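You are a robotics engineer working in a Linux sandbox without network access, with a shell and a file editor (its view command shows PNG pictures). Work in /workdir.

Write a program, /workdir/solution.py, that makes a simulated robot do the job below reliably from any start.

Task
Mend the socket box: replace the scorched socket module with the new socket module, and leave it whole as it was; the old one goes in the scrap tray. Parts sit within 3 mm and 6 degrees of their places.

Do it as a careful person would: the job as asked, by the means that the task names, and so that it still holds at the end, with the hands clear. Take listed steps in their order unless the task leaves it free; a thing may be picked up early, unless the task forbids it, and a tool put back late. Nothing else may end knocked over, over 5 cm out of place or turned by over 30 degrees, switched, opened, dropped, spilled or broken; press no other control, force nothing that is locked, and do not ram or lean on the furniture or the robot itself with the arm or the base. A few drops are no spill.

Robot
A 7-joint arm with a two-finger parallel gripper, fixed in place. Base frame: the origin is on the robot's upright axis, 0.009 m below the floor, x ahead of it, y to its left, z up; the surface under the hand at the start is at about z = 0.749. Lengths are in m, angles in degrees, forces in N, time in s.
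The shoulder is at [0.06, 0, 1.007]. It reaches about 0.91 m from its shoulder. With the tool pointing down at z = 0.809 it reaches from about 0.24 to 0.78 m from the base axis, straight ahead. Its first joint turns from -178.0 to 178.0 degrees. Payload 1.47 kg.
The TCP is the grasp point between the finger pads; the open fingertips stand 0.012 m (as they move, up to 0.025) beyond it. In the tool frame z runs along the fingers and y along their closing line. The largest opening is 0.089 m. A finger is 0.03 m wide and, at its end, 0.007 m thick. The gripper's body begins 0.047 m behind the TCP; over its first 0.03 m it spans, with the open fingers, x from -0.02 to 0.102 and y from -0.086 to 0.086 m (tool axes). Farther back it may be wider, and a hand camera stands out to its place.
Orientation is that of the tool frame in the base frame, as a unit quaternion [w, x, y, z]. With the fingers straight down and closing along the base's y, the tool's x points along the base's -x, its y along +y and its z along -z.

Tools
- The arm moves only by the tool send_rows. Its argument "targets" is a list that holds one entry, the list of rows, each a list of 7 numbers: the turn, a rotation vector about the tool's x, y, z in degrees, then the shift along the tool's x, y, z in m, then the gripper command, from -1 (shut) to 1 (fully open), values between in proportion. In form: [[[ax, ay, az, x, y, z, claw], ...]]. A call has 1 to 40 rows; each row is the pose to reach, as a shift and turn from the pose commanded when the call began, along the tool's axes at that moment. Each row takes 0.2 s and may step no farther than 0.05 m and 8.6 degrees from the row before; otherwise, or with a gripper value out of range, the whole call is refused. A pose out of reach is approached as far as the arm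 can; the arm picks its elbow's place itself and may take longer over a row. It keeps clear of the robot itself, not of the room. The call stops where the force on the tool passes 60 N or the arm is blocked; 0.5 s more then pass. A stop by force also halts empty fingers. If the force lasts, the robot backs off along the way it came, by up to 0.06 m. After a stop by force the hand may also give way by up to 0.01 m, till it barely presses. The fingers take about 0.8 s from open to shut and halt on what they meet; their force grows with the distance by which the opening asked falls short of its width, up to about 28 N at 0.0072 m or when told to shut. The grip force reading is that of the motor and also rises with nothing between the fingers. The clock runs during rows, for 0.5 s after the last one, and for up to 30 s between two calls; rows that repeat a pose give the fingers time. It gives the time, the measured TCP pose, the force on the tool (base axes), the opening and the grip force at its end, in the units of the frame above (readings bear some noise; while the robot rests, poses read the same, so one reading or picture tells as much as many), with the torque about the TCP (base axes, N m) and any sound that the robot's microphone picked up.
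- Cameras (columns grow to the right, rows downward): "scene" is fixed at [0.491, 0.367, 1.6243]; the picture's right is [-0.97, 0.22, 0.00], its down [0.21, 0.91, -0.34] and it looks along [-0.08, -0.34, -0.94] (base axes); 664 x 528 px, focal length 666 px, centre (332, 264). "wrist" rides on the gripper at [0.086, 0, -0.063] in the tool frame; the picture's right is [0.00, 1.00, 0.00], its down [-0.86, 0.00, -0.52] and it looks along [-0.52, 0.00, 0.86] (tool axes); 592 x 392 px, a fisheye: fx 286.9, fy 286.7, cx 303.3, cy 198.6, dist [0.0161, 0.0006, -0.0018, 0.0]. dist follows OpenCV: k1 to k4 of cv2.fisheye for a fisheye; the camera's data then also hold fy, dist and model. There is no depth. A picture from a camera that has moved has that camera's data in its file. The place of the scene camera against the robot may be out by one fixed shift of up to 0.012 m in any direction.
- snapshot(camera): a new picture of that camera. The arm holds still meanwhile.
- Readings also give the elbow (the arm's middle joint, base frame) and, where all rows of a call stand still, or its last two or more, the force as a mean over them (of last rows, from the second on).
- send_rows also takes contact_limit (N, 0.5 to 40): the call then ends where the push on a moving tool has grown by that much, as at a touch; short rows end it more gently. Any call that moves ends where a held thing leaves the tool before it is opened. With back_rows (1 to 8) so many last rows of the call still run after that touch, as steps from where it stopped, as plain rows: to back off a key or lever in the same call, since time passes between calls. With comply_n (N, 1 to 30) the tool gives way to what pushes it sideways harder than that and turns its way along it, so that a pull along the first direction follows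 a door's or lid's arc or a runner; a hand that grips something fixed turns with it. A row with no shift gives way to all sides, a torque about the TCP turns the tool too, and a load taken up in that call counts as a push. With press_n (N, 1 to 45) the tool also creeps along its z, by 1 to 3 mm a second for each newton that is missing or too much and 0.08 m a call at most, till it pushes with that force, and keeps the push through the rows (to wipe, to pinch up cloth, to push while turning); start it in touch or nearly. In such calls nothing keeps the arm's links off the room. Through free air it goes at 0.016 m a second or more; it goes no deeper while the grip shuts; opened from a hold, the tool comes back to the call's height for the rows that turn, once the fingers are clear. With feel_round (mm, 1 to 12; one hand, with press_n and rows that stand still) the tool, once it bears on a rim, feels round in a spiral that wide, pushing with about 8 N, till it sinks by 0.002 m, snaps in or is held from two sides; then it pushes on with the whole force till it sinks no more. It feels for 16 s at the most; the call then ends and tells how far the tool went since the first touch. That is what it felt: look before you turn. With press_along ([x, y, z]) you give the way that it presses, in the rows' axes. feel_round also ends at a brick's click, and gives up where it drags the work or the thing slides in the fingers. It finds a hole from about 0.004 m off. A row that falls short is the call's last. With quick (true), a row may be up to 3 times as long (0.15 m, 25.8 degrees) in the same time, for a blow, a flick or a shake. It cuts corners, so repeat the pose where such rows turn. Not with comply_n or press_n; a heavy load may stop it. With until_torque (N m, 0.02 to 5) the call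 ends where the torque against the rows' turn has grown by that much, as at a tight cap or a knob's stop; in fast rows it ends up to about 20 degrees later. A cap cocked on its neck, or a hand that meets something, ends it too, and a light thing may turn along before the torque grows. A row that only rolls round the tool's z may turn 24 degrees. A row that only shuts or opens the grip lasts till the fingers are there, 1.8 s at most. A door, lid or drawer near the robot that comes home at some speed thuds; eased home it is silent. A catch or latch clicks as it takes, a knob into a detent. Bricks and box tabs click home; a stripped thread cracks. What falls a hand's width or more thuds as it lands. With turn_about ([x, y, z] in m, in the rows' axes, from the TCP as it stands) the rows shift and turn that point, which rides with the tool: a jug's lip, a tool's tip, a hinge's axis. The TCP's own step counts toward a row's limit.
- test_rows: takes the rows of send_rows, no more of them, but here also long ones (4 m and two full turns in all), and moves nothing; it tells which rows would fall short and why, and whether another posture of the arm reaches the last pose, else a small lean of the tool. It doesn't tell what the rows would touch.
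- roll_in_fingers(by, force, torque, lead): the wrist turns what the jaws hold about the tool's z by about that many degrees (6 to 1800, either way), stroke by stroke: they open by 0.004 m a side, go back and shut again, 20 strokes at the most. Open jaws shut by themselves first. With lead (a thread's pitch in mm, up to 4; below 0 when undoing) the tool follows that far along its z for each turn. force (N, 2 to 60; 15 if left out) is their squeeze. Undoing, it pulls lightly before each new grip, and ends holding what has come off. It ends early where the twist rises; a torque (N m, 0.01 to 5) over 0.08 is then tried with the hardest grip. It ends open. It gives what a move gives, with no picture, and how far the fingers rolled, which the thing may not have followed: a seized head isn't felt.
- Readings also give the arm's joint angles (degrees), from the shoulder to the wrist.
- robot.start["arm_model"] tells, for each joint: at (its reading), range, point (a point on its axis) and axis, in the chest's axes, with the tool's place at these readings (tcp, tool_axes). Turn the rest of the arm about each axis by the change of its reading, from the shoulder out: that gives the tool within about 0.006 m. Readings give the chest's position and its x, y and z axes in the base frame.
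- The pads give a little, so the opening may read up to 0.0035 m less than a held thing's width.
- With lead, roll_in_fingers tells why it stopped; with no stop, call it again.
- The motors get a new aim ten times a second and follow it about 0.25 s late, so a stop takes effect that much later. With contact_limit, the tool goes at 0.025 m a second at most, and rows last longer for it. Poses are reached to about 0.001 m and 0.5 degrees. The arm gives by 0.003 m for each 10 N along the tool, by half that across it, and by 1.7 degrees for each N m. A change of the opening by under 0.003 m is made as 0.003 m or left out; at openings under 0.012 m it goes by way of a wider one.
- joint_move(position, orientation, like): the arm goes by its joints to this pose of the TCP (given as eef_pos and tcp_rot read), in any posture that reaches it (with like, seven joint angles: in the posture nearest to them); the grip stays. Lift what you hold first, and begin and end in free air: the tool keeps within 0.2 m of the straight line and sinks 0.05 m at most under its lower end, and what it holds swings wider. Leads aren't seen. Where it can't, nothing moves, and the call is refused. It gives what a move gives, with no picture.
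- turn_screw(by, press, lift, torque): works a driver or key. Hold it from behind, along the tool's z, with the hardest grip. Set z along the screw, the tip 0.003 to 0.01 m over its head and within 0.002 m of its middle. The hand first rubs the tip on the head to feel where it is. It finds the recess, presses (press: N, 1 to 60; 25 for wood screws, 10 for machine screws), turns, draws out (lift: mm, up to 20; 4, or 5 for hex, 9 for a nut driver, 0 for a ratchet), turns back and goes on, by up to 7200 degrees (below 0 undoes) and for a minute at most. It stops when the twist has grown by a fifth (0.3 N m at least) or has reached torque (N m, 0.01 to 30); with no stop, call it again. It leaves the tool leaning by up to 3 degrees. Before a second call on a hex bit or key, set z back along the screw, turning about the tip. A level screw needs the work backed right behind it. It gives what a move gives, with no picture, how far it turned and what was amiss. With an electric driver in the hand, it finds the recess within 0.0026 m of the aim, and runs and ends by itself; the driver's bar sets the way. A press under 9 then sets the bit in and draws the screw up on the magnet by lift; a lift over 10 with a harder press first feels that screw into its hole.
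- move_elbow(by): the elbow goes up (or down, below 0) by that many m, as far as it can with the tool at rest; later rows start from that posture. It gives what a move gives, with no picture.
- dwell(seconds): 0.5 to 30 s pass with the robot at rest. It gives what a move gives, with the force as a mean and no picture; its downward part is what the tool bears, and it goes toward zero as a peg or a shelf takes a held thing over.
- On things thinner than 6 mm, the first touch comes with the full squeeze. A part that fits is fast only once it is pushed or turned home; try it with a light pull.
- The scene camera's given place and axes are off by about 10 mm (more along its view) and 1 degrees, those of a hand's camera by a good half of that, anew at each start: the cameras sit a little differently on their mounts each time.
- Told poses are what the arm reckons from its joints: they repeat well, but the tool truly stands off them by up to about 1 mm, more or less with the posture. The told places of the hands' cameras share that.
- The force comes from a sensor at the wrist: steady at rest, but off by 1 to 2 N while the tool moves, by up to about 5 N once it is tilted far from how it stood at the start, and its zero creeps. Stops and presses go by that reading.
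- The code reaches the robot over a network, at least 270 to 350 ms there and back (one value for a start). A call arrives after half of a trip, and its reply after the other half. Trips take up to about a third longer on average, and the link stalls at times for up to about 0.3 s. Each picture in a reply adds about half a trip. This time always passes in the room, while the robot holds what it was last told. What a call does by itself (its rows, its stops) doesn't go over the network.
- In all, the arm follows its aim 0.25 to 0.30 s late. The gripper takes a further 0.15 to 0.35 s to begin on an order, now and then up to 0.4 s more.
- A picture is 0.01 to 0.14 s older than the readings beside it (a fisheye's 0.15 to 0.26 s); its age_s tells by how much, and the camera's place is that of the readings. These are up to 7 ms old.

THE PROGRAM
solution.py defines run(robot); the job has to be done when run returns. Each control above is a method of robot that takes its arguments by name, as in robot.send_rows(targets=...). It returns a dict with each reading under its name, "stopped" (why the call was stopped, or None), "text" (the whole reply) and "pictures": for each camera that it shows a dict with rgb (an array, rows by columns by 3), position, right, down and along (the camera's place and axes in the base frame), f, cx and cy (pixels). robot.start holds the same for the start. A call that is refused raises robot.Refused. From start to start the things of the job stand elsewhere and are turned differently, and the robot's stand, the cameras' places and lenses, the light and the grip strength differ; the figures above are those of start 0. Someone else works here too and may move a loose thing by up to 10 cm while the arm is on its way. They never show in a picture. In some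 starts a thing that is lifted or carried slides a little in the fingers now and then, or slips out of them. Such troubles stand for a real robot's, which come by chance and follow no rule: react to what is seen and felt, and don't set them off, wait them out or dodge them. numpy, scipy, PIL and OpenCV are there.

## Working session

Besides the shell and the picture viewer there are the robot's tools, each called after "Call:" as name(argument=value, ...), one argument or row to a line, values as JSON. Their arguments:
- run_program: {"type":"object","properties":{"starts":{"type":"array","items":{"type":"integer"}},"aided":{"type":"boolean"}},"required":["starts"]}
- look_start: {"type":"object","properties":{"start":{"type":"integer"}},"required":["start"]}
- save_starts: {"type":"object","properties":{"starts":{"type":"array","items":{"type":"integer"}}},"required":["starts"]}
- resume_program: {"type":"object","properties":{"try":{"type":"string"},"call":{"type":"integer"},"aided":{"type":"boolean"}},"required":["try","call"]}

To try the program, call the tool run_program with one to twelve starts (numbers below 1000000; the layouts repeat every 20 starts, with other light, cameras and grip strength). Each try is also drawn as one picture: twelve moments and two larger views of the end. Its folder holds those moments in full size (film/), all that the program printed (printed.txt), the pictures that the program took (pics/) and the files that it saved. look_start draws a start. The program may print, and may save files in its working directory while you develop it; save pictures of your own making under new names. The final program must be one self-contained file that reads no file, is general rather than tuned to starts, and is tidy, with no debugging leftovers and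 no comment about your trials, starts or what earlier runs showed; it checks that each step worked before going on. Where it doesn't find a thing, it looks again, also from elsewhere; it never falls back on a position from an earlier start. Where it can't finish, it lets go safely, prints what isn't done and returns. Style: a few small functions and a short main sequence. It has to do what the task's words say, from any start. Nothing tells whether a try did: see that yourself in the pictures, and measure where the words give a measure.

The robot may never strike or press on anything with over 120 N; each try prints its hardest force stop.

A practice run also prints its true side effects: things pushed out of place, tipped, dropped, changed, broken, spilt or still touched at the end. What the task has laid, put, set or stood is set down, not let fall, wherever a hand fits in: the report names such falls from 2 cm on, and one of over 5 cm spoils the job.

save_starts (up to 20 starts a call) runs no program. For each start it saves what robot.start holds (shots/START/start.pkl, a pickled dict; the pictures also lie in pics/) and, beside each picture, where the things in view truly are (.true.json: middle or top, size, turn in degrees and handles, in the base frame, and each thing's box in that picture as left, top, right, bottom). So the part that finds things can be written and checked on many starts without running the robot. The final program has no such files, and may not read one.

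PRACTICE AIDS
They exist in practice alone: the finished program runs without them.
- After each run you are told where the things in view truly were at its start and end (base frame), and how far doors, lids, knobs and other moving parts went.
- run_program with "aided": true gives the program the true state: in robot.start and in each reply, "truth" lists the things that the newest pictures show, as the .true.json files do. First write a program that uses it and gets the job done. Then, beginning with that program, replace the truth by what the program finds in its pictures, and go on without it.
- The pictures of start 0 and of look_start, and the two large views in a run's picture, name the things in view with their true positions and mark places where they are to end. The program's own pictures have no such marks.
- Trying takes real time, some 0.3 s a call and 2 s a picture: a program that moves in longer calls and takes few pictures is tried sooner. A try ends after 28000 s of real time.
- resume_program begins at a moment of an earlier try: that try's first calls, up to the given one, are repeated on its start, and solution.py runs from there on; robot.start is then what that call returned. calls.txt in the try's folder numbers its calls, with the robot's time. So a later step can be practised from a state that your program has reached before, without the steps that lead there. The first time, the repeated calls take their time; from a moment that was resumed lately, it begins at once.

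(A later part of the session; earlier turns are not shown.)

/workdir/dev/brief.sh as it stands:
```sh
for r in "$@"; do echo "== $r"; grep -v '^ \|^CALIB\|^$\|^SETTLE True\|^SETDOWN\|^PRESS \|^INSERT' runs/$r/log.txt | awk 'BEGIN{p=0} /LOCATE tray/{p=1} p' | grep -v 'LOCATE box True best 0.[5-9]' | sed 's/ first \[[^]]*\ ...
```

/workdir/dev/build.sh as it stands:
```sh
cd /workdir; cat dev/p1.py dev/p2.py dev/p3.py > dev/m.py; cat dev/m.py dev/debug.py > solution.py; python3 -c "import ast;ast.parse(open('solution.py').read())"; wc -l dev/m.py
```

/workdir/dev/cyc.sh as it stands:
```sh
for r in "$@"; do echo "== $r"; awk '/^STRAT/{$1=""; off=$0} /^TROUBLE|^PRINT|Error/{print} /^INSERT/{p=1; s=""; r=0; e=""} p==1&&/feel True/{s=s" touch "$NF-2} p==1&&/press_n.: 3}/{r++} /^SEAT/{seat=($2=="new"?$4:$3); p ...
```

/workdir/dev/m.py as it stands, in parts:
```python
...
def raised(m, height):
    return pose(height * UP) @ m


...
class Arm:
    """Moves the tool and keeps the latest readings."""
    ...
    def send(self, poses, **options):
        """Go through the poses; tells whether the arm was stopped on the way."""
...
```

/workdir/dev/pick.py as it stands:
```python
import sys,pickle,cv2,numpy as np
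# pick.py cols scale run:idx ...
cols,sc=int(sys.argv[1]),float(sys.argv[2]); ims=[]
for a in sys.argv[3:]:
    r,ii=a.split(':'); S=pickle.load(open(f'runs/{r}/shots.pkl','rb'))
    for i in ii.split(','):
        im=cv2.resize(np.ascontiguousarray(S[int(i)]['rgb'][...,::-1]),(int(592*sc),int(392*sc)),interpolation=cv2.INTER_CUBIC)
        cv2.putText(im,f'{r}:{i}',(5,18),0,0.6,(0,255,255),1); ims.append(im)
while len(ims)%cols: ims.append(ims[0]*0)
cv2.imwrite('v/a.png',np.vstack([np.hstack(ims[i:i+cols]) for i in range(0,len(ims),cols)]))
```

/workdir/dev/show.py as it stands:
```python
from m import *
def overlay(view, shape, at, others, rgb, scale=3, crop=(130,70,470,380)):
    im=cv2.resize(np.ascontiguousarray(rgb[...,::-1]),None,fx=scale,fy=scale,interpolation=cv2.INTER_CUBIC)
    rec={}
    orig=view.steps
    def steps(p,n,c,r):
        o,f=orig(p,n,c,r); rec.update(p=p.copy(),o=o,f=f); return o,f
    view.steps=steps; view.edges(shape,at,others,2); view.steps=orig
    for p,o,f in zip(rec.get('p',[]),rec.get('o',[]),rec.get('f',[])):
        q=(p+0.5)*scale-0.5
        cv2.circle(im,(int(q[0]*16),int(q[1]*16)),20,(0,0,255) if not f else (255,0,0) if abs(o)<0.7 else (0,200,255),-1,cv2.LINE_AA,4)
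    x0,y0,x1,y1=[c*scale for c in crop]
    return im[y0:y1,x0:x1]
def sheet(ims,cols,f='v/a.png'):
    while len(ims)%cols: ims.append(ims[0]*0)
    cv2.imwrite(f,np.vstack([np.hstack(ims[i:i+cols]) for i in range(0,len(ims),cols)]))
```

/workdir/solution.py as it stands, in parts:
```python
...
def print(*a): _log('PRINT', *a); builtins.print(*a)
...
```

View /workdir/v/a.png

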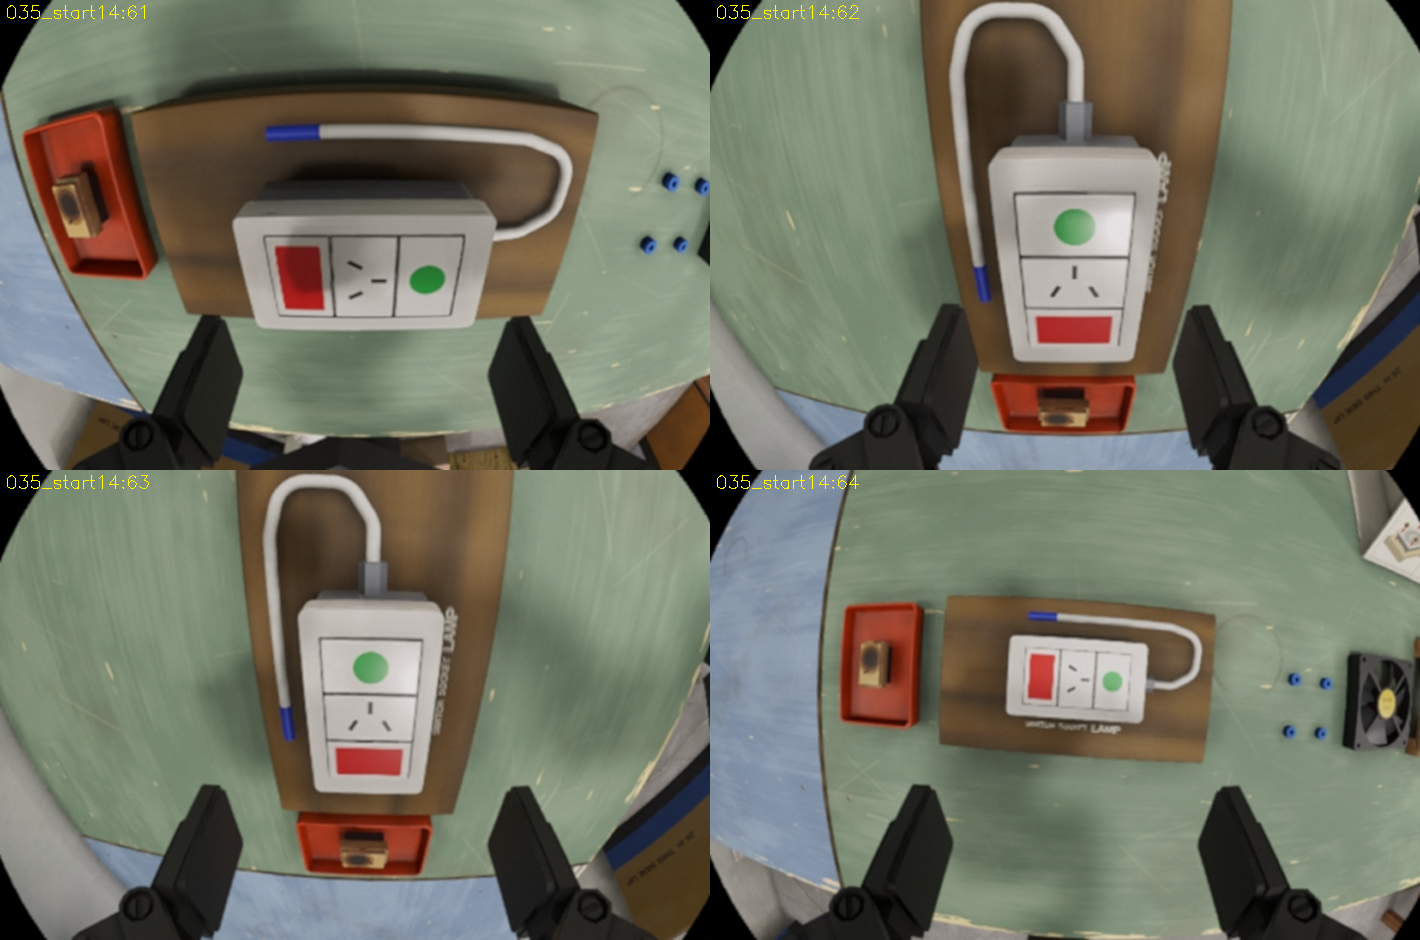

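```bash
cd /workdir && cat dev/x_head.py; ls dev; sed -n 30,42p runs/035_start14/calls.txt | cut -c1-200; sed -n 850,858p runs/035_start14/calls.txt | cut -c1-200; cat dev/notes* 2>/dev/null | head -50
```

```text
def show(tag, rep):
    print(tag, 't%.1f' % rep['clock'], rep['eef_pos'], 'F', rep['wrist_force'], 'w', rep['width'], rep['stopped'] or '', rep.get('heard', ''))
aided1.py
brief.sh
build.sh
crop.py
cyc.sh
debug.py
dims.py
drift.py
ed.py
joints.py
lib0.py
lib1.py
m.py
m_015.py
m_022.py
mont.py
p1.py
p2.py
p3.py
pick.py
rocks.py
seg.sh
show.py
st.py
strat.sh
t1.py
t10.py
t11.py
t12.py
t13.py
t2.py
t3.py
t4.py
t5.py
t6.py
t7.py
t8.py
t9.py
vis0.py
x_cycle.py
x_head.py
x_ik.py
30 57.6 s test_rows
31 58.8 s send_rows
32 59.1 s snapshot
33 59.8 s test_rows
34 60.9 s send_rows
35 64.0 s send_rows
36 66.2 s send_rows
37 69.2 s send_rows
38 69.5 s test_rows
39 71.3 s send_rows
40 71.7 s test_rows
41 75.2 s send_rows
42 75.5 s test_rows
850 1272.9 s snapshot
851 1273.6 s test_rows
852 1274.7 s send_rows
853 1277.8 s send_rows
854 1280.0 s send_rows
855 1282.8 s send_rows
856 1285.8 s send_rows
857 1288.7 s send_rows
858 1291.5 s send_rows
```

```bash
cd /workdir && cat > dev/x_head.py <<'E'


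def show(tag, arm):
    print(tag, np.round(arm.tool[:3, 3] * 1000, 1).tolist(), 'F', arm.force, 'w', arm.width, 'g', arm.squeeze, arm.heard)
E
cat dev/m.py dev/x_head.py > solution.py; cat >> solution.py <<'E'
def run(robot):
    arm = Arm(robot); arm.opening = 0.0
    show('start', arm)
    base = arm.tool
    for k in range(1, 9):
        arm.send([raised(base, 0.0011 * k)] * 3)
        show('up %d' % k, arm)
        if 'pop' in arm.heard: break
E
```

```text
(no output)
```

Call:
resume_program(
  try="035_start14",
  call=36,
  aided=true,
)

```text
start 14: the program ran to its end; ended at 71 s after 3 calls; force stops 0; side effects: mod cover is still touched; picture: runs/036_start14/film.png
truly, at the start (base frame, m): switch module middle [0.489, 0.519, 0.823], turned -45.0 degrees; new socket module middle [0.514, 0.32, 0.76], turned 19.0 degrees; lamp module middle [0.526, 0.482, 0.823], turned -45.0 degrees; cover frame middle [0.507, 0.5, 0.829], turned -45.0 degrees; scorched socket module middle [0.507, 0.5, 0.823], turned -45.0 degrees; mod scrap top [0.358, 0.652, 0.751], turned -45.0 degrees; socket block middle [0.507, 0.5, 0.784], turned -45.0 degrees
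truly, at the end (base frame, m): switch module middle [0.489, 0.519, 0.823], turned -45.0 degrees; new socket module middle [0.514, 0.32, 0.76], turned 19.0 degrees; lamp module middle [0.526, 0.482, 0.823], turned -45.0 degrees; cover frame middle [0.508, 0.5, 0.833], turned -45.0 degrees; scorched socket module middle [0.508, 0.501, 0.823], turned -45.0 degrees; mod scrap top [0.358, 0.652, 0.751], turned -45.0 degrees; socket block middle [0.508, 0.5, 0.784], turned -45.0 degrees; scrap tray middle [0.358, 0.652, 0.76], turned -45.0 degrees; rubber damper middle [0.692, 0.335, 0.752], turned 135.0 degrees; rubber damper middle [0.649, 0.293, 0.752], turned 135.0 degrees; rubber damper middle [0.727, 0.3, 0.752], turned 135.0 degrees; rubber damper middle [0.684, 0.257, 0.752], turned 135.0 degrees; square fan middle [0.789, 0.216, 0.76], turned -42.0 degrees
start [507.4, 500.5, 844.4] F [0.1, 0.2, 0.2] w 0.0601 g 21.7 
up 1 [507.4, 500.5, 844.4] F [0.4, 0.6, -2.0] w 0.0601 g 21.8 
up 2 [507.4, 500.5, 844.4] F [0.6, 0.7, -4.9] w 0.0601 g 21.7 
up 3 [507.8, 500.7, 848.9] F [0.3, -0.2, -0.4] w 0.0601 g 21.8 pop
```

Call:
resume_program(
  try="035_start14",
  call=854,
  aided=true,
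)

```text
start 14: the program ran to its end; ended at 1275 s after 8 calls; force stops 0; side effects: mod lamp is still touched; picture: runs/037_start14/film.png
truly, at the start (base frame, m): switch module middle [0.489, 0.519, 0.823], turned -45.0 degrees; new socket module middle [0.514, 0.32, 0.76], turned 19.0 degrees; lamp module middle [0.526, 0.482, 0.823], turned -45.0 degrees; cover frame middle [0.507, 0.5, 0.829], turned -45.0 degrees; scorched socket module middle [0.507, 0.5, 0.823], turned -45.0 degrees; mod scrap top [0.358, 0.652, 0.751], turned -45.0 degrees; socket block middle [0.507, 0.5, 0.784], turned -45.0 degrees
truly, at the end (base frame, m): switch module middle [0.464, 0.491, 0.829], turned -46.0 degrees; new socket module middle [0.514, 0.502, 0.825], turned 134.0 degrees; lamp module middle [0.501, 0.453, 0.832], turned -46.0 degrees; cover frame middle [0.235, 0.487, 0.755], turned -45.0 degrees; scorched socket module middle [0.359, 0.652, 0.767], turned -46.0 degrees; mod scrap top [0.358, 0.652, 0.751], turned -45.0 degrees; socket block middle [0.484, 0.471, 0.792], turned -46.0 degrees; rubber damper middle [0.649, 0.293, 0.752], turned 135.0 degrees; rubber damper middle [0.692, 0.335, 0.752], turned 135.0 degrees; scrap tray middle [0.358, 0.652, 0.76], turned -45.0 degrees; rubber damper middle [0.684, 0.257, 0.752], turned 135.0 degrees; rubber damper middle [0.727, 0.3, 0.752], turned 135.0 degrees; square fan middle [0.789, 0.216, 0.76], turned -42.0 degrees
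start [500.4, 453.1, 859.5] F [1.4, 1.6, 2.2] w 0.0428 g 21.2 
up 1 [500.4, 453.1, 859.5] F [2.1, 2.2, 0.7] w 0.0428 g 21.3 
up 2 [500.2, 452.8, 859.5] F [2.2, 2.4, -0.6] w 0.0428 g 21.1 
up 3 [499.4, 452.1, 859.5] F [0.9, 0.8, -4.8] w 0.0428 g 20.8 
up 4 [500.1, 454.0, 862.5] F [-0.1, 0.6, -10.0] w 0.0424 g 20.8 
up 5 [500.3, 453.5, 867.3] F [0.3, 0.7, -9.8] w 0.0424 g 20.4 
up 6 [501.0, 453.5, 867.6] F [0.3, 0.1, -9.3] w 0.0424 g 20.1 
up 7 [500.6, 453.1, 868.0] F [0.1, 0.7, -9.7] w 0.0424 g 20.4 
up 8 [500.1, 453.4, 868.8] F [-0.2, 0.7, -10.0] w 0.0424 g 19.9
```

```bash
cd /workdir && sh dev/build.sh
```

```text
1007 dev/m.py
```

Call:
run_program(
  starts=[15,16,17,18,19,8],
  aided=true,
)

```text
start 15: the program ran to its end; ended at 348 s after 227 calls; force stops 0; side effects: none; picture: runs/038_start15/film.png
truly, at the start (base frame, m): switch module middle [0.563, 0.402, 0.809], turned -48.0 degrees; new socket module middle [0.435, 0.273, 0.746], turned 65.0 degrees; lamp module middle [0.598, 0.363, 0.809], turned -48.0 degrees; cover frame middle [0.58, 0.382, 0.815], turned -48.0 degrees; scorched socket module middle [0.58, 0.382, 0.809], turned -48.0 degrees; mod scrap top [0.437, 0.539, 0.737], turned -48.0 degrees; rubber damper middle [0.714, 0.169, 0.738], turned 132.0 degrees; socket block middle [0.58, 0.382, 0.77], turned -48.0 degrees; rubber damper middle [0.747, 0.132, 0.738], turned 132.0 degrees
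truly, at the end (base frame, m): switch module middle [0.562, 0.401, 0.809], turned -48.0 degrees; new socket module middle [0.58, 0.381, 0.809], turned -48.0 degrees; lamp module middle [0.598, 0.362, 0.809], turned -48.0 degrees; cover frame middle [0.58, 0.381, 0.815], turned -48.0 degrees; scorched socket module middle [0.436, 0.54, 0.752], turned 131.0 degrees; mod scrap top [0.437, 0.539, 0.737], turned -48.0 degrees; socket block middle [0.58, 0.381, 0.77], turned -48.0 degrees; scrap tray middle [0.437, 0.539, 0.746], turned -48.0 degrees; rubber damper middle [0.758, 0.21, 0.738], turned 132.0 degrees; rubber damper middle [0.714, 0.169, 0.738], turned 132.0 degrees; rubber damper middle [0.792, 0.173, 0.738], turned 132.0 degrees; rubber damper middle [0.747, 0.132, 0.738], turned 132.0 degrees
Setback: a part slipped in the fingers.
The socket box is mended.

start 16: the program ran to its end; ended at 289 s after 200 calls; force stops 0; side effects: none; picture: runs/038_start16/film.png
truly, at the start (base frame, m): switch module middle [0.541, -0.065, 0.812], turned -91.0 degrees; new socket module middle [0.382, -0.242, 0.749], turned 82.0 degrees; lamp module middle [0.541, -0.118, 0.812], turned -91.0 degrees; cover frame middle [0.541, -0.092, 0.818], turned -91.0 degrees; scorched socket module middle [0.541, -0.092, 0.812], turned -91.0 degrees; mod scrap top [0.545, 0.121, 0.74], turned -91.0 degrees; socket block middle [0.541, -0.092, 0.773], turned -91.0 degrees; rubber damper middle [0.492, -0.338, 0.741], turned 89.0 degrees; rubber damper middle [0.552, -0.339, 0.741], turned 89.0 degrees; rubber damper middle [0.491, -0.388, 0.741], turned 89.0 degrees; rubber damper middle [0.551, -0.389, 0.741], turned 89.0 degrees; scrap tray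 middle [0.545, 0.121, 0.749], turned -91.0 degrees; square fan middle [0.534, -0.492, 0.749], turned -88.0 degrees
truly, at the end (base frame, m): switch module middle [0.543, -0.066, 0.812], turned -91.0 degrees; new socket module middle [0.543, -0.092, 0.812], turned -91.0 degrees; lamp module middle [0.542, -0.119, 0.812], turned -91.0 degrees; cover frame middle [0.543, -0.092, 0.818], turned -91.0 degrees; scorched socket module middle [0.544, 0.121, 0.755], turned -92.0 degrees; mod scrap top [0.545, 0.121, 0.74], turned -91.0 degrees; socket block middle [0.543, -0.092, 0.773], turned -91.0 degrees; scrap tray middle [0.545, 0.121, 0.749], turned -91.0 degrees; rubber damper middle [0.552, -0.339, 0.741], turned 89.0 degrees; rubber damper middle [0.492, -0.338, 0.741], turned 89.0 degrees; rubber damper middle [0.551, -0.389, 0.741], turned 89.0 degrees; rubber damper middle [0.491, -0.388, 0.741], turned 89.0 degrees
The socket box is mended.

start 17: the program ran to its end; ended at 342 s after 234 calls; force stops 1, the hardest at 60 N; side effects: none; picture: runs/038_start17/film.png
truly, at the start (base frame, m): switch module middle [0.441, 0.521, 0.822], turned -37.0 degrees; new socket module middle [0.476, 0.282, 0.759], turned 89.0 degrees; lamp module middle [0.483, 0.489, 0.822], turned -37.0 degrees; cover frame middle [0.462, 0.505, 0.828], turned -37.0 degrees; scorched socket module middle [0.462, 0.505, 0.822], turned -37.0 degrees; mod scrap top [0.292, 0.634, 0.75], turned -37.0 degrees; rubber damper middle [0.632, 0.32, 0.751], turned 143.0 degrees; rubber damper middle [0.671, 0.289, 0.751], turned 143.0 degrees
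truly, at the end (base frame, m): switch module middle [0.441, 0.52, 0.822], turned -37.0 degrees; new socket module middle [0.462, 0.504, 0.822], turned -37.0 degrees; lamp module middle [0.483, 0.488, 0.822], turned -37.0 degrees; cover frame middle [0.462, 0.504, 0.828], turned -37.0 degrees; scorched socket module middle [0.292, 0.634, 0.765], turned -38.0 degrees; mod scrap top [0.292, 0.634, 0.75], turned -37.0 degrees; socket block middle [0.462, 0.504, 0.783], turned -37.0 degrees; scrap tray middle [0.292, 0.634, 0.759], turned -37.0 degrees; rubber damper middle [0.668, 0.367, 0.751], turned 143.0 degrees; rubber damper middle [0.632, 0.32, 0.751], turned 143.0 degrees; rubber damper middle [0.708, 0.337, 0.751], turned 143.0 degrees; rubber damper middle [0.671, 0.289, 0.751], turned 143.0 degrees
Setback: the new module is not where it was.
Setback: the new module is not where it was.
Setback: the new module is not where it was.
Setback: the new module is not where it was.
The socket box is mended.

start 18: the program ran to its end; ended at 322 s after 225 calls; force stops 0; side effects: none; picture: runs/038_start18/film.png
truly, at the start (base frame, m): switch module middle [0.426, 0.543, 0.811], turned -42.0 degrees; new socket module middle [0.537, 0.326, 0.748], turned 162.0 degrees; lamp module middle [0.466, 0.507, 0.811], turned -42.0 degrees; cover frame middle [0.446, 0.525, 0.817], turned -42.0 degrees; scorched socket module middle [0.446, 0.525, 0.811], turned -42.0 degrees; mod scrap top [0.287, 0.667, 0.739], turned -42.0 degrees
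truly, at the end (base frame, m): switch module middle [0.426, 0.542, 0.811], turned -42.0 degrees; new socket module middle [0.446, 0.525, 0.811], turned -42.0 degrees; lamp module middle [0.466, 0.507, 0.811], turned -42.0 degrees; cover frame middle [0.446, 0.525, 0.817], turned -42.0 degrees; scorched socket module middle [0.287, 0.667, 0.754], turned -42.0 degrees; mod scrap top [0.287, 0.667, 0.739], turned -42.0 degrees; socket block middle [0.446, 0.525, 0.772], turned -42.0 degrees; scrap tray middle [0.287, 0.667, 0.748], turned -42.0 degrees; rubber damper middle [0.64, 0.371, 0.74], turned 138.0 degrees; rubber damper middle [0.6, 0.327, 0.74], turned 138.0 degrees; rubber damper middle [0.677, 0.338, 0.74], turned 138.0 degrees; rubber damper middle [0.637, 0.293, 0.74], turned 138.0 degrees
Setback: a part slipped in the fingers.
Setback: the new module is not where it was.
The socket box is mended.

start 19: the program ran to its end; ended at 346 s after 222 calls; force stops 0; side effects: none; picture: runs/038_start19/film.png
truly, at the start (base frame, m): switch module middle [0.551, -0.043, 0.821], turned -88.0 degrees; new socket module middle [0.426, -0.291, 0.758], turned -9.0 degrees; lamp module middle [0.553, -0.096, 0.821], turned -88.0 degrees; cover frame middle [0.552, -0.07, 0.827], turned -88.0 degrees; scorched socket module middle [0.552, -0.07, 0.821], turned -88.0 degrees; mod scrap top [0.543, 0.143, 0.749], turned -88.0 degrees; socket block middle [0.552, -0.07, 0.782], turned -88.0 degrees; scrap tray middle [0.543, 0.143, 0.758], turned -88.0 degrees
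truly, at the end (base frame, m): switch module middle [0.551, -0.044, 0.821], turned -88.0 degrees; new socket module middle [0.552, -0.071, 0.821], turned -88.0 degrees; lamp module middle [0.553, -0.097, 0.821], turned -88.0 degrees; cover frame middle [0.552, -0.071, 0.827], turned -88.0 degrees; scorched socket module middle [0.542, 0.142, 0.764], turned -89.0 degrees; mod scrap top [0.545, 0.143, 0.749], turned -88.0 degrees; socket block middle [0.552, -0.071, 0.782], turned -88.0 degrees; scrap tray middle [0.545, 0.143, 0.758], turned -88.0 degrees; rubber damper middle [0.576, -0.316, 0.75], turned 92.0 degrees; rubber damper middle [0.516, -0.318, 0.75], turned 92.0 degrees; rubber damper middle [0.578, -0.366, 0.75], turned 92.0 degrees; rubber damper middle [0.518, -0.368, 0.75], turned 92.0 degrees
The socket box is mended.

start 8: the program ran to its end; ended at 356 s after 233 calls; force stops 0; side effects: none; picture: runs/038_start8/film.png
truly, at the start (base frame, m): switch module middle [0.361, 0.511, 0.825], turned -40.0 degrees; new socket module middle [0.601, 0.446, 0.762], turned -136.0 degrees; lamp module middle [0.402, 0.477, 0.825], turned -40.0 degrees; cover frame middle [0.381, 0.494, 0.831], turned -40.0 degrees; scorched socket module middle [0.381, 0.494, 0.825], turned -40.0 degrees; mod scrap top [0.218, 0.631, 0.753], turned -40.0 degrees; scrap tray middle [0.218, 0.631, 0.762], turned -40.0 degrees
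truly, at the end (base frame, m): switch module middle [0.36, 0.511, 0.825], turned -40.0 degrees; new socket module middle [0.381, 0.494, 0.825], turned -40.0 degrees; lamp module middle [0.401, 0.477, 0.825], turned -40.0 degrees; cover frame middle [0.381, 0.494, 0.831], turned -40.0 degrees; scorched socket module middle [0.218, 0.63, 0.769], turned -41.0 degrees; mod scrap top [0.218, 0.631, 0.753], turned -40.0 degrees; socket block middle [0.381, 0.494, 0.786], turned -40.0 degrees; scrap tray middle [0.218, 0.631, 0.762], turned -40.0 degrees; rubber damper middle [0.58, 0.346, 0.754], turned 140.0 degrees; rubber damper middle [0.542, 0.3, 0.754], turned 140.0 degrees; rubber damper middle [0.618, 0.314, 0.754], turned 140.0 degrees; rubber damper middle [0.58, 0.268, 0.754], turned 140.0 degrees
Setback: the new module is not where it was.
The socket box is mended.
```

```bash
cd /workdir && sh dev/brief.sh 038_start17 038_start15 038_start18
```

```text
== 038_start17
LOCATE tray 0.66 of 2 [292.3, 632.4, 744.6] y-36.6 tilt0.2
LOCATE new 0.69 of 8 [477.1, 282.4, 758.8] y88.6 tilt89.9
PICK frame cost 2.4 lean 0 turn 91 w 0.060 -> bench [-180.0, -165.0, -74.2] y-0.0 tilt0.0
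PICK old cost 1.1 lean 35 turn 272 w 0.048 -> tray [-212.6, -0.9, -58.2] y-0.0 tilt0.0
LOCATE tray 0.67 of 1 [292.6, 633.2, 746.4] y-37.4 tilt0.2
LOCATE old 0.79 of 2 [292.2, 634.5, 763.2] y-38.1 tilt0.2
PICK new cost 43.0 lean -0 turn 235 w 0.048 -> bench [18.2, -165.0, -61.5] y-180.0 tilt89.9
LOCATE new 0.67 of 2 [476.3, 281.5, 756.7] y89.9 tilt89.9
PICK new cost 25.4 lean 55 turn 277 w 0.048 -> bench [20.0, -165.0, -60.7] y-180.0 tilt0.1
LOCATE new 0.70 of 2 [376.7, 362.0, 758.4] y143.1 tilt90.0
PICK new cost 1.2 lean 35 turn 275 w 0.048 -> box [-0.0, 0.0, 0.0] y0.0 tilt0.0
LOCATE new 0.76 of 2 [379.3, 361.1, 763.2] y144.4 tilt10.2
PRINT Setback: the new is not where it was.
PICK new cost 1.2 lean 30 turn 276 w 0.048 -> box [-0.0, 0.0, 0.0] y0.0 tilt0.0
LOCATE new 0.72 of 4 [379.3, 360.4, 759.3] y143.3 tilt0.2
PRINT Setback: the new is not where it was.
PICK new cost 1.2 lean 35 turn 275 w 0.048 -> box [-0.0, 0.0, 0.0] y0.0 tilt0.0
LOCATE new 0.79 of 4 [380.1, 361.5, 764.4] y144.3 tilt10.6
PRINT Setback: the new is not where it was.
PICK new cost 1.2 lean 30 turn 276 w 0.048 -> box [-0.0, 0.0, 0.0] y0.0 tilt0.0
LOCATE new 0.89 of 4 [379.3, 360.1, 759.6] y143.3 tilt0.3
PRINT Setback: the new is not where it was.
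PICK new cost 1.2 lean 35 turn 275 w 0.048 -> box [-0.0, 0.0, 0.0] y0.0 tilt0.0
LOCATE new 0.90 of 4 [379.4, 360.4, 759.9] y143.4 tilt0.1
SIGHT new in box [0.38, -0.27, 38.88] [0.04, -0.79, 0.09] | dh [0.02, -0.18, -1.24] [0.02, -0.74, -0.03]
SIGHT new in box [0.09, -0.19, 23.29] [-0.19, -0.2, -0.01] | dh [0.0, -0.19, -1.26] [0.0, -0.76, -0.13]
SEAT new 4.5 
PRESSED new None 0.6
PICK frame cost 0.5 lean -0 turn 251 w 0.060 -> box [-0.0, -0.0, 0.0] y-0.0 tilt0.0
LOCATE frame 0.71 of 2 [218.9, 481.8, 746.0] y-37.1 tilt0.1
SIGHT frame in box [1.21, -0.39, 39.79] [-0.05, -0.28, -0.03] | dh [0.44, -0.2, -0.29] [0.11, -0.09, 0.0]
SIGHT frame in box [-0.12, 0.15, 11.34] [0.15, 0.48, -0.03] | dh [0.37, -0.03, -0.11] [0.03, 0.05, -0.06]
SEAT frame 1.3 
PRESSED frame None 0.6
PRINT The socket box is mended.
CPU 21
0
== 038_start15
LOCATE tray 0.69 of 2 [436.5, 539.8, 731.8] y-46.7 tilt0.2
LOCATE new 0.77 of 8 [435.4, 275.4, 746.0] y65.0 tilt89.9
PICK frame cost 2.4 lean -0 turn 96 w 0.060 -> bench [-180.0, -165.0, -74.2] y0.0 tilt0.0
PRINT Setback: a part slipped in the fingers.
LOCATE frame 0.79 of 8 [386.5, 417.2, 733.7] y-60.4 tilt0.0
PICK frame cost 8.1 lean -0 turn 67 w 0.009 -> bench [-220.0, -165.0, -74.2] y0.0 tilt0.1
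LOCATE frame 0.66 of 2 [386.8, 418.1, 733.0] y-60.4 tilt0.0
PICK old cost 1.2 lean 35 turn 96 w 0.048 -> tray [-212.5, -0.2, -58.5] y-180.0 tilt0.1
LOCATE tray 0.66 of 1 [436.0, 539.8, 732.6] y-47.6 tilt0.2
LOCATE old 0.36 of 54 [435.0, 539.3, 749.9] y132.0 tilt0.1
PICK new cost 43.4 lean -0 turn 209 w 0.048 -> bench [18.3, -165.0, -61.4] y180.0 tilt90.0
LOCATE new 0.67 of 2 [434.9, 273.6, 744.1] y64.8 tilt89.9
PICK new cost 25.4 lean 55 turn 283 w 0.048 -> bench [20.0, -165.0, -60.7] y180.0 tilt0.1
LOCATE new 0.71 of 2 [469.1, 258.5, 745.3] y132.1 tilt90.1
PICK new cost 1.2 lean 35 turn 281 w 0.048 -> box [0.0, 0.0, 0.0] y0.0 tilt0.0
LOCATE new 0.75 of 2 [471.3, 256.3, 746.7] y132.3 tilt0.1
SIGHT new in box [-0.38, 0.04, 38.66] [-0.02, -0.87, -0.13] | dh [-0.55, 0.1, -1.12] [-0.0, -0.91, 0.07]
SIGHT new in box [-0.07, -0.34, 22.91] [-0.41, 0.2, -0.06] | dh [-0.53, 0.1, -0.97] [-0.02, -0.84, 0.07]
SEAT new 2.0 
PRESSED new None 0.9
PICK frame cost 0.7 lean 0 turn 72 w 0.060 -> box [0.0, 0.0, 0.0] y0.0 tilt0.0
LOCATE frame 0.62 of 2 [308.8, 434.3, 733.4] y-47.8 tilt0.1
SIGHT frame in box [-0.14, -0.37, 40.19] [0.34, -0.32, -0.06] | dh [0.05, 0.84, -0.17] [0.12, -0.03, -0.0]
SIGHT frame in box [0.67, -1.34, 10.72] [-0.12, 0.33, -0.27] | dh [-0.39, 0.45, -0.77] [0.17, 0.47, -0.14]
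SEAT frame 0.0 snap
PRESSED frame None 0.8
PRINT The socket box is mended.
CPU 33
0
== 038_start18
LOCATE tray 0.76 of 2 [286.3, 667.1, 734.8] y-41.3 tilt0.1
LOCATE new 0.81 of 8 [535.8, 327.2, 747.8] y-18.4 tilt89.9
PICK frame cost 2.4 lean 0 turn 265 w 0.060 -> bench [-180.0, -165.0, -74.2] y0.0 tilt0.1
PICK old cost 0.2 lean 35 turn 265 w 0.048 -> tray [-214.5, 0.2, -57.8] y0.0 tilt0.2
LOCATE tray 0.68 of 1 [287.2, 666.7, 734.8] y-41.7 tilt0.1
LOCATE old 0.67 of 2 [287.6, 667.0, 752.1] y-42.4 tilt0.2
PICK new cost 43.2 lean -0 turn 307 w 0.048 -> bench [18.2, -165.0, -61.5] y0.0 tilt89.9
LOCATE new 0.71 of 2 [537.3, 325.7, 745.5] y-18.1 tilt89.9
PICK new cost 25.4 lean 55 turn 268 w 0.048 -> bench [20.0, -165.0, -60.7] y0.0 tilt0.1
LOCATE new 0.83 of 2 [349.2, 389.9, 747.6] y-41.2 tilt90.2
PRINT Setback: a part slipped in the fingers.
LOCATE new 0.83 of 2 [343.0, 388.6, 747.7] y-33.2 tilt90.2
PICK new cost 25.5 lean 55 turn 275 w 0.048 -> bench [20.0, -165.0, -60.7] y0.0 tilt0.1
LOCATE new 0.81 of 2 [343.6, 388.4, 747.5] y-33.3 tilt90.2
PICK new cost 0.0 lean 35 turn 266 w 0.048 -> box [0.0, -0.0, 0.0] y-0.0 tilt0.0
LOCATE new 0.86 of 2 [350.3, 387.0, 747.6] y-41.7 tilt0.1
PRINT Setback: the new is not where it was.
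PICK new cost 1.9 lean 35 turn 266 w 0.048 -> box [0.0, -0.0, 0.0] y-0.0 tilt0.0
LOCATE new 0.87 of 4 [350.7, 386.9, 748.4] y138.3 tilt0.1
SIGHT new in box [-0.95, 0.04, 39.41] [0.15, -0.83, -0.34] | dh [0.32, -0.1, -1.0] [-0.0, -1.45, -0.14]
SIGHT new in box [-0.06, -0.08, 22.57] [0.15, -0.07, 0.29] | dh [0.43, -0.1, -0.8] [0.0, -1.65, -0.09]
SEAT new 1.8 
PRESSED new None 0.4
PICK frame cost 0.5 lean 0 turn 244 w 0.060 -> box [-0.0, 0.0, 0.0] y0.0 tilt0.0
LOCATE frame 0.69 of 2 [201.6, 520.9, 734.9] y-41.6 tilt0.2
SIGHT frame in box [0.15, -0.98, 36.29] [0.32, -0.21, -0.09] | dh [-0.54, 0.53, -3.45] [0.14, -0.11, -0.01]
SIGHT frame in box [1.07, -0.37, 10.56] [0.36, 0.29, 0.16] | dh [-0.3, 0.54, -3.65] [0.16, -0.22, 0.1]
SEAT frame 1.2 
PRESSED frame None 0.0
PRINT The socket box is mended.
CPU 19
0
```

```bash
cd /workdir && sh dev/brief.sh 038_start8 038_start19; sh dev/cyc.sh 038_start8 038_start1{5,6,7,8,9} 2>/dev/null; for s in 15 16 17 18 19; do sh dev/cyc.sh 038_start$s; done | grep -v PRINT
```

```text
== 038_start8
LOCATE tray 0.72 of 2 [217.5, 630.3, 747.8] y-38.8 tilt0.2
LOCATE new 0.82 of 8 [599.9, 446.0, 761.7] y45.6 tilt89.9
PICK frame cost 2.4 lean 0 turn 263 w 0.060 -> bench [-180.0, -165.0, -74.2] y0.0 tilt0.0
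PICK old cost 0.2 lean 35 turn 264 w 0.048 -> tray [-213.2, -0.1, -58.3] y0.0 tilt0.1
LOCATE tray 0.66 of 1 [217.3, 630.9, 748.7] y-39.9 tilt0.1
LOCATE old 0.33 of 22 [218.2, 630.9, 766.4] y-40.8 tilt0.1
PICK new cost 44.2 lean 15 turn 186 w 0.048 -> bench [21.7, -165.0, -61.4] y180.0 tilt90.1
LOCATE new 0.75 of 2 [599.3, 445.2, 761.0] y44.3 tilt90.0
PICK new cost 26.3 lean 55 turn 81 w 0.048 -> bench [20.0, -165.0, -60.7] y180.0 tilt0.1
LOCATE new 0.81 of 2 [291.8, 352.9, 761.1] y140.2 tilt90.3
PICK new cost 1.2 lean 35 turn 83 w 0.048 -> box [0.0, -0.0, 0.0] y-0.0 tilt0.0
LOCATE new 0.73 of 2 [290.8, 352.2, 766.2] y140.7 tilt7.7
PRINT Setback: the new is not where it was.
PICK new cost 0.0 lean 30 turn 84 w 0.048 -> box [0.0, -0.0, 0.0] y-0.0 tilt0.0
LOCATE new 0.71 of 4 [291.1, 353.3, 762.6] y-39.5 tilt0.1
SIGHT new in box [0.38, -0.05, 39.35] [0.15, -1.35, -0.63] | dh [-0.05, -0.31, -0.43] [0.04, -0.99, -0.25]
SIGHT new in box [0.21, 0.3, 22.65] [-0.05, 0.08, -0.05] | dh [-0.04, -0.33, -0.35] [0.02, -1.07, -0.23]
SEAT new 3.8 
PRESSED new None 0.2
PICK frame cost 0.5 lean 0 turn 239 w 0.060 -> box [-0.0, 0.0, 0.0] y-0.0 tilt0.0
LOCATE frame 0.70 of 2 [137.8, 483.0, 749.3] y-39.9 tilt0.1
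SIGHT frame in box [-0.91, 0.17, 40.32] [0.14, 0.19, 0.27] | dh [-0.92, 0.01, 0.05] [0.07, 0.02, 0.28]
SIGHT frame in box [0.56, -0.5, 11.58] [0.15, -0.3, -0.31] | dh [-0.93, -0.06, 0.11] [0.05, -0.0, 0.28]
SEAT frame 1.8 
PRESSED frame None 1.0
PRINT The socket box is mended.
CPU 25
0
== 038_start19
LOCATE tray 0.76 of 2 [544.5, 143.2, 744.6] y-87.5 tilt0.1
LOCATE new 0.88 of 8 [427.0, -291.5, 758.1] y-9.8 tilt90.0
PICK frame cost 3.2 lean -0 turn 100 w 0.060 -> bench [-220.0, -165.0, -74.2] y0.0 tilt0.0
PICK old cost 0.3 lean 35 turn 100 w 0.048 -> tray [-213.9, -0.4, -57.6] y0.0 tilt0.1
LOCATE tray 0.61 of 1 [543.2, 142.3, 745.4] y-88.1 tilt0.1
LOCATE old 0.75 of 2 [543.4, 142.0, 762.9] y-89.0 tilt0.0
PICK new cost 45.4 lean 15 turn 209 w 0.048 -> bench [58.3, -165.0, -61.4] y180.0 tilt90.1
LOCATE new 0.81 of 2 [426.5, -292.3, 756.8] y-10.0 tilt90.0
PICK new cost 26.6 lean 55 turn 297 w 0.048 -> bench [60.0, -165.0, -60.7] y180.0 tilt0.1
LOCATE new 0.85 of 2 [387.5, -133.6, 756.7] y91.8 tilt89.9
PICK new cost 1.7 lean 35 turn 295 w 0.048 -> box [0.0, 0.0, 0.0] y0.0 tilt0.0
LOCATE new 0.78 of 2 [388.9, -136.2, 758.9] y93.3 tilt4.6
SIGHT new in box [-1.03, -0.64, 39.17] [0.02, -3.29, -0.71] | dh [0.73, -0.51, -0.99] [0.07, -3.2, -0.56]
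SIGHT new in box [-0.35, -0.22, 22.78] [-0.34, 0.23, 0.08] | dh [0.72, -0.47, -0.92] [0.09, -3.26, -0.54]
SEAT new 3.8 
PRESSED new None 0.2
PICK frame cost 1.5 lean -0 turn 68 w 0.060 -> box [0.0, 0.0, 0.0] y-0.0 tilt0.0
LOCATE frame 0.75 of 2 [379.3, 143.0, 745.6] y-88.2 tilt0.1
SIGHT frame in box [-0.23, -0.4, 39.75] [0.06, -0.1, -0.2] | dh [-0.11, -0.36, -0.6] [0.09, 0.15, -0.3]
SIGHT frame in box [-0.19, 0.48, 11.37] [0.04, 0.09, 0.21] | dh [-0.28, -0.34, -0.75] [0.07, 0.39, -0.41]
SEAT frame 0.5 
PRESSED frame None -0.1
PRINT The socket box is mended.
CPU 22
0
== 038_start8
PRINT Setback: the new module is not where it was.
  touch 7.65 rubs 0 seat 3.8 top 5.03 snap 16 end 0.2 [380.1, 493.5, 823.0] y-39.9
  touch 1.82 rubs 0 seat 1.8 top 2.15 snap 41 end 1.0 [380.4, 493.3, 822.7] y-39.9
PRINT The socket box is mended.
== 038_start15
PRINT Setback: a part slipped in the fingers.
  touch 2.04 rubs 0 seat 2.0 top 0.88 snap  end 0.9 [579.1, 381.7, 807.0] y-47.6
  touch 4.16 rubs 1 seat 0.0 top 0.79 snap  end 0.8 [579.2, 382.1, 807.3] y-47.6
PRINT The socket box is mended.
== 038_start16
  touch 7.2 rubs 0 seat 4.0 top 5.24 snap 16 end 0.4 [542.0, -91.0, 810.2] y-90.9
  touch 5.17 rubs 3 seat 1.9 top 2.05 snap 10 end 1.1 [542.5, -91.3, 810.0] y-90.9
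PRINT The socket box is mended.
== 038_start17
PRINT Setback: the new module is not where it was.
PRINT Setback: the new module is not where it was.
PRINT Setback: the new module is not where it was.
PRINT Setback: the new module is not where it was.
  touch 10.84 rubs 0 seat 4.5 top 5.94 snap 37 LIMIT at 60 end 0.6 [462.1, 503.6, 819.6] y-36.6
  touch 1.26 rubs 0 seat 1.3 top 0.59 snap  end 0.6 [461.9, 504.1, 820.0] y-36.6
PRINT The socket box is mended.
== 038_start18
PRINT Setback: a part slipped in the fingers.
PRINT Setback: the new module is not where it was.
  touch 1.85 rubs 0 seat 1.8 top 0.44 snap  end 0.4 [446.1, 523.2, 808.8] y-41.5
  touch 1.17 rubs 0 seat 1.2 top 1.41 snap 16 end 0.0 [446.1, 523.6, 809.3] y-41.6
PRINT The socket box is mended.
== 038_start19
  touch 10.77 rubs 0 seat 3.8 top 4.86 snap 16 end 0.2 [551.3, -71.7, 819.3] y-88.1
  touch 4.37 rubs 7 seat 0.5 top 0.95 snap 16 end -0.1 [551.4, -71.7, 819.9] y-88.1
PRINT The socket box is mended.
== 038_start15
  touch 2.04 rubs 0 seat 2.0 top 0.88 snap  end 0.9 [579.1, 381.7, 807.0] y-47.6
  touch 4.16 rubs 1 seat 0.0 top 0.79 snap  end 0.8 [579.2, 382.1, 807.3] y-47.6
== 038_start16
  touch 7.2 rubs 0 seat 4.0 top 5.24 snap 16 end 0.4 [542.0, -91.0, 810.2] y-90.9
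  touch 5.17 rubs 3 seat 1.9 top 2.05 snap 10 end 1.1 [542.5, -91.3, 810.0] y-90.9
== 038_start17
  touch 10.84 rubs 0 seat 4.5 top 5.94 snap 37 LIMIT at 60 end 0.6 [462.1, 503.6, 819.6] y-36.6
  touch 1.26 rubs 0 seat 1.3 top 0.59 snap  end 0.6 [461.9, 504.1, 820.0] y-36.6
== 038_start18
  touch 1.85 rubs 0 seat 1.8 top 0.44 snap  end 0.4 [446.1, 523.2, 808.8] y-41.5
  touch 1.17 rubs 0 seat 1.2 top 1.41 snap 16 end 0.0 [446.1, 523.6, 809.3] y-41.6
== 038_start19
  touch 10.77 rubs 0 seat 3.8 top 4.86 snap 16 end 0.2 [551.3, -71.7, 819.3] y-88.1
  touch 4.37 rubs 7 seat 0.5 top 0.95 snap 16 end -0.1 [551.4, -71.7, 819.9] y-88.1
```

```bash
cd /workdir && grep -B1 "LOCATE new" runs/038_start17/log.txt | grep -v '^--' | cut -c1-150; grep -B1 "LOCATE old" runs/038_start{15,8,18}/log.txt | cut -c1-170; cat dev/st.py
```

```text
LOCATE tray True best 0.66 of 2 first [0.36, 0.66] [292.3, 632.4, 744.6] y-36.6 tilt0.2
LOCATE new module True best 0.69 of 8 first [0.69, 0.61, 0.26, 0.55] [477.1, 282.4, 758.8] y88.6 tilt89.9
  #90 shot 10
LOCATE new module True best 0.67 of 2 first [0.67, 0.54] [476.3, 281.5, 756.7] y89.9 tilt89.9
  #106 shot 11
LOCATE new module True best 0.70 of 2 first [0.7, 0.64] [376.7, 362.0, 758.4] y143.1 tilt90.0
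  #122 shot 12
LOCATE new module True best 0.76 of 2 first [0.72, 0.76] [379.3, 361.1, 763.2] y144.4 tilt10.2
  #127 shot 13
LOCATE new module True best 0.72 of 4 first [0.66, 0.57, 0.72, 0.59] [379.3, 360.4, 759.3] y143.3 tilt0.2
  #132 shot 14
LOCATE new module True best 0.79 of 4 first [0.79, 0.45, 0.72, 0.73] [380.1, 361.5, 764.4] y144.3 tilt10.6
  #137 shot 15
LOCATE new module True best 0.89 of 4 first [0.59, 0.54, 0.89, 0.65] [379.3, 360.1, 759.6] y143.3 tilt0.3
  #142 shot 16
LOCATE new module True best 0.90 of 4 first [0.9, 0.56, 0.75, 0.72] [379.4, 360.4, 759.9] y143.4 tilt0.1
runs/038_start15/log.txt-  #98 shot 11
runs/038_start15/log.txt:LOCATE old module True best 0.36 of 54 first [0.36, 0.03, 0.35, 0.03] [435.0, 539.3, 749.9] y132.0 tilt0.1
--
runs/038_start8/log.txt-  #77 shot 9
runs/038_start8/log.txt:LOCATE old module True best 0.33 of 22 first [0.33, 0.13, 0.33, 0.13] [218.2, 630.9, 766.4] y-40.8 tilt0.1
--
runs/038_start18/log.txt-  #74 shot 9
runs/038_start18/log.txt:LOCATE old module True best 0.67 of 2 first [0.67, 0.52] [287.6, 667.0, 752.1] y-42.4 tilt0.2
import sys,pickle; sys.path.insert(0,'dev')
from show import *
import m
class R: start=pickle.load(open('shots/0/start.pkl','rb'))
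def load(r): return pickle.load(open(f'runs/{r}/shots.pkl','rb'))
def state(s):
    w=Work(R); w.arm.tool=s['tool']; w.arm.width=s['width']; w.at=dict(s['at']); w.mount=s['mount']
    w.seated=type(w.seated)(s['seated'] if isinstance(s['seated'],type(w.seated)) else {k:0.0 for k in s['seated']}); w.held=s['held']; w.hold=s['hold']; w.clutter=s['clutter']; w.bench=s.get('bench') or w.foot('box')[2,3]
    w.flat=FIXTURES
    return w, View(s,w.mount)
def P(m): return '%s y%.1f tilt%.1f' % (np.round(m[:3, 3] * 1000, 1).tolist(), yaw_of(m), np.degrees(np.arccos(np.clip(m[2, 2], -1, 1))))
```

```bash
cd /workdir && cat dev/show.py; python3 dev/pick.py 2 1.2 038_start17:12,14 038_start15:11 038_start8:9
```

```text
from m import *
def overlay(view, shape, at, others, rgb, scale=3, crop=(130,70,470,380)):
    im=cv2.resize(np.ascontiguousarray(rgb[...,::-1]),None,fx=scale,fy=scale,interpolation=cv2.INTER_CUBIC)
    rec={}
    orig=view.steps
    def steps(p,n,c,r):
        o,f=orig(p,n,c,r); rec.update(p=p.copy(),o=o,f=f); return o,f
    view.steps=steps; view.edges(shape,at,others,2); view.steps=orig
    for p,o,f in zip(rec.get('p',[]),rec.get('o',[]),rec.get('f',[])):
        q=(p+0.5)*scale-0.5
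        cv2.circle(im,(int(q[0]*16),int(q[1]*16)),20,(0,0,255) if not f else (255,0,0) if abs(o)<0.7 else (0,200,255),-1,cv2.LINE_AA,4)
    x0,y0,x1,y1=[c*scale for c in crop]
    return im[y0:y1,x0:x1]
def sheet(ims,cols,f='v/a.png'):
    while len(ims)%cols: ims.append(ims[0]*0)
    cv2.imwrite(f,np.vstack([np.hstack(ims[i:i+cols]) for i in range(0,len(ims),cols)]))
```

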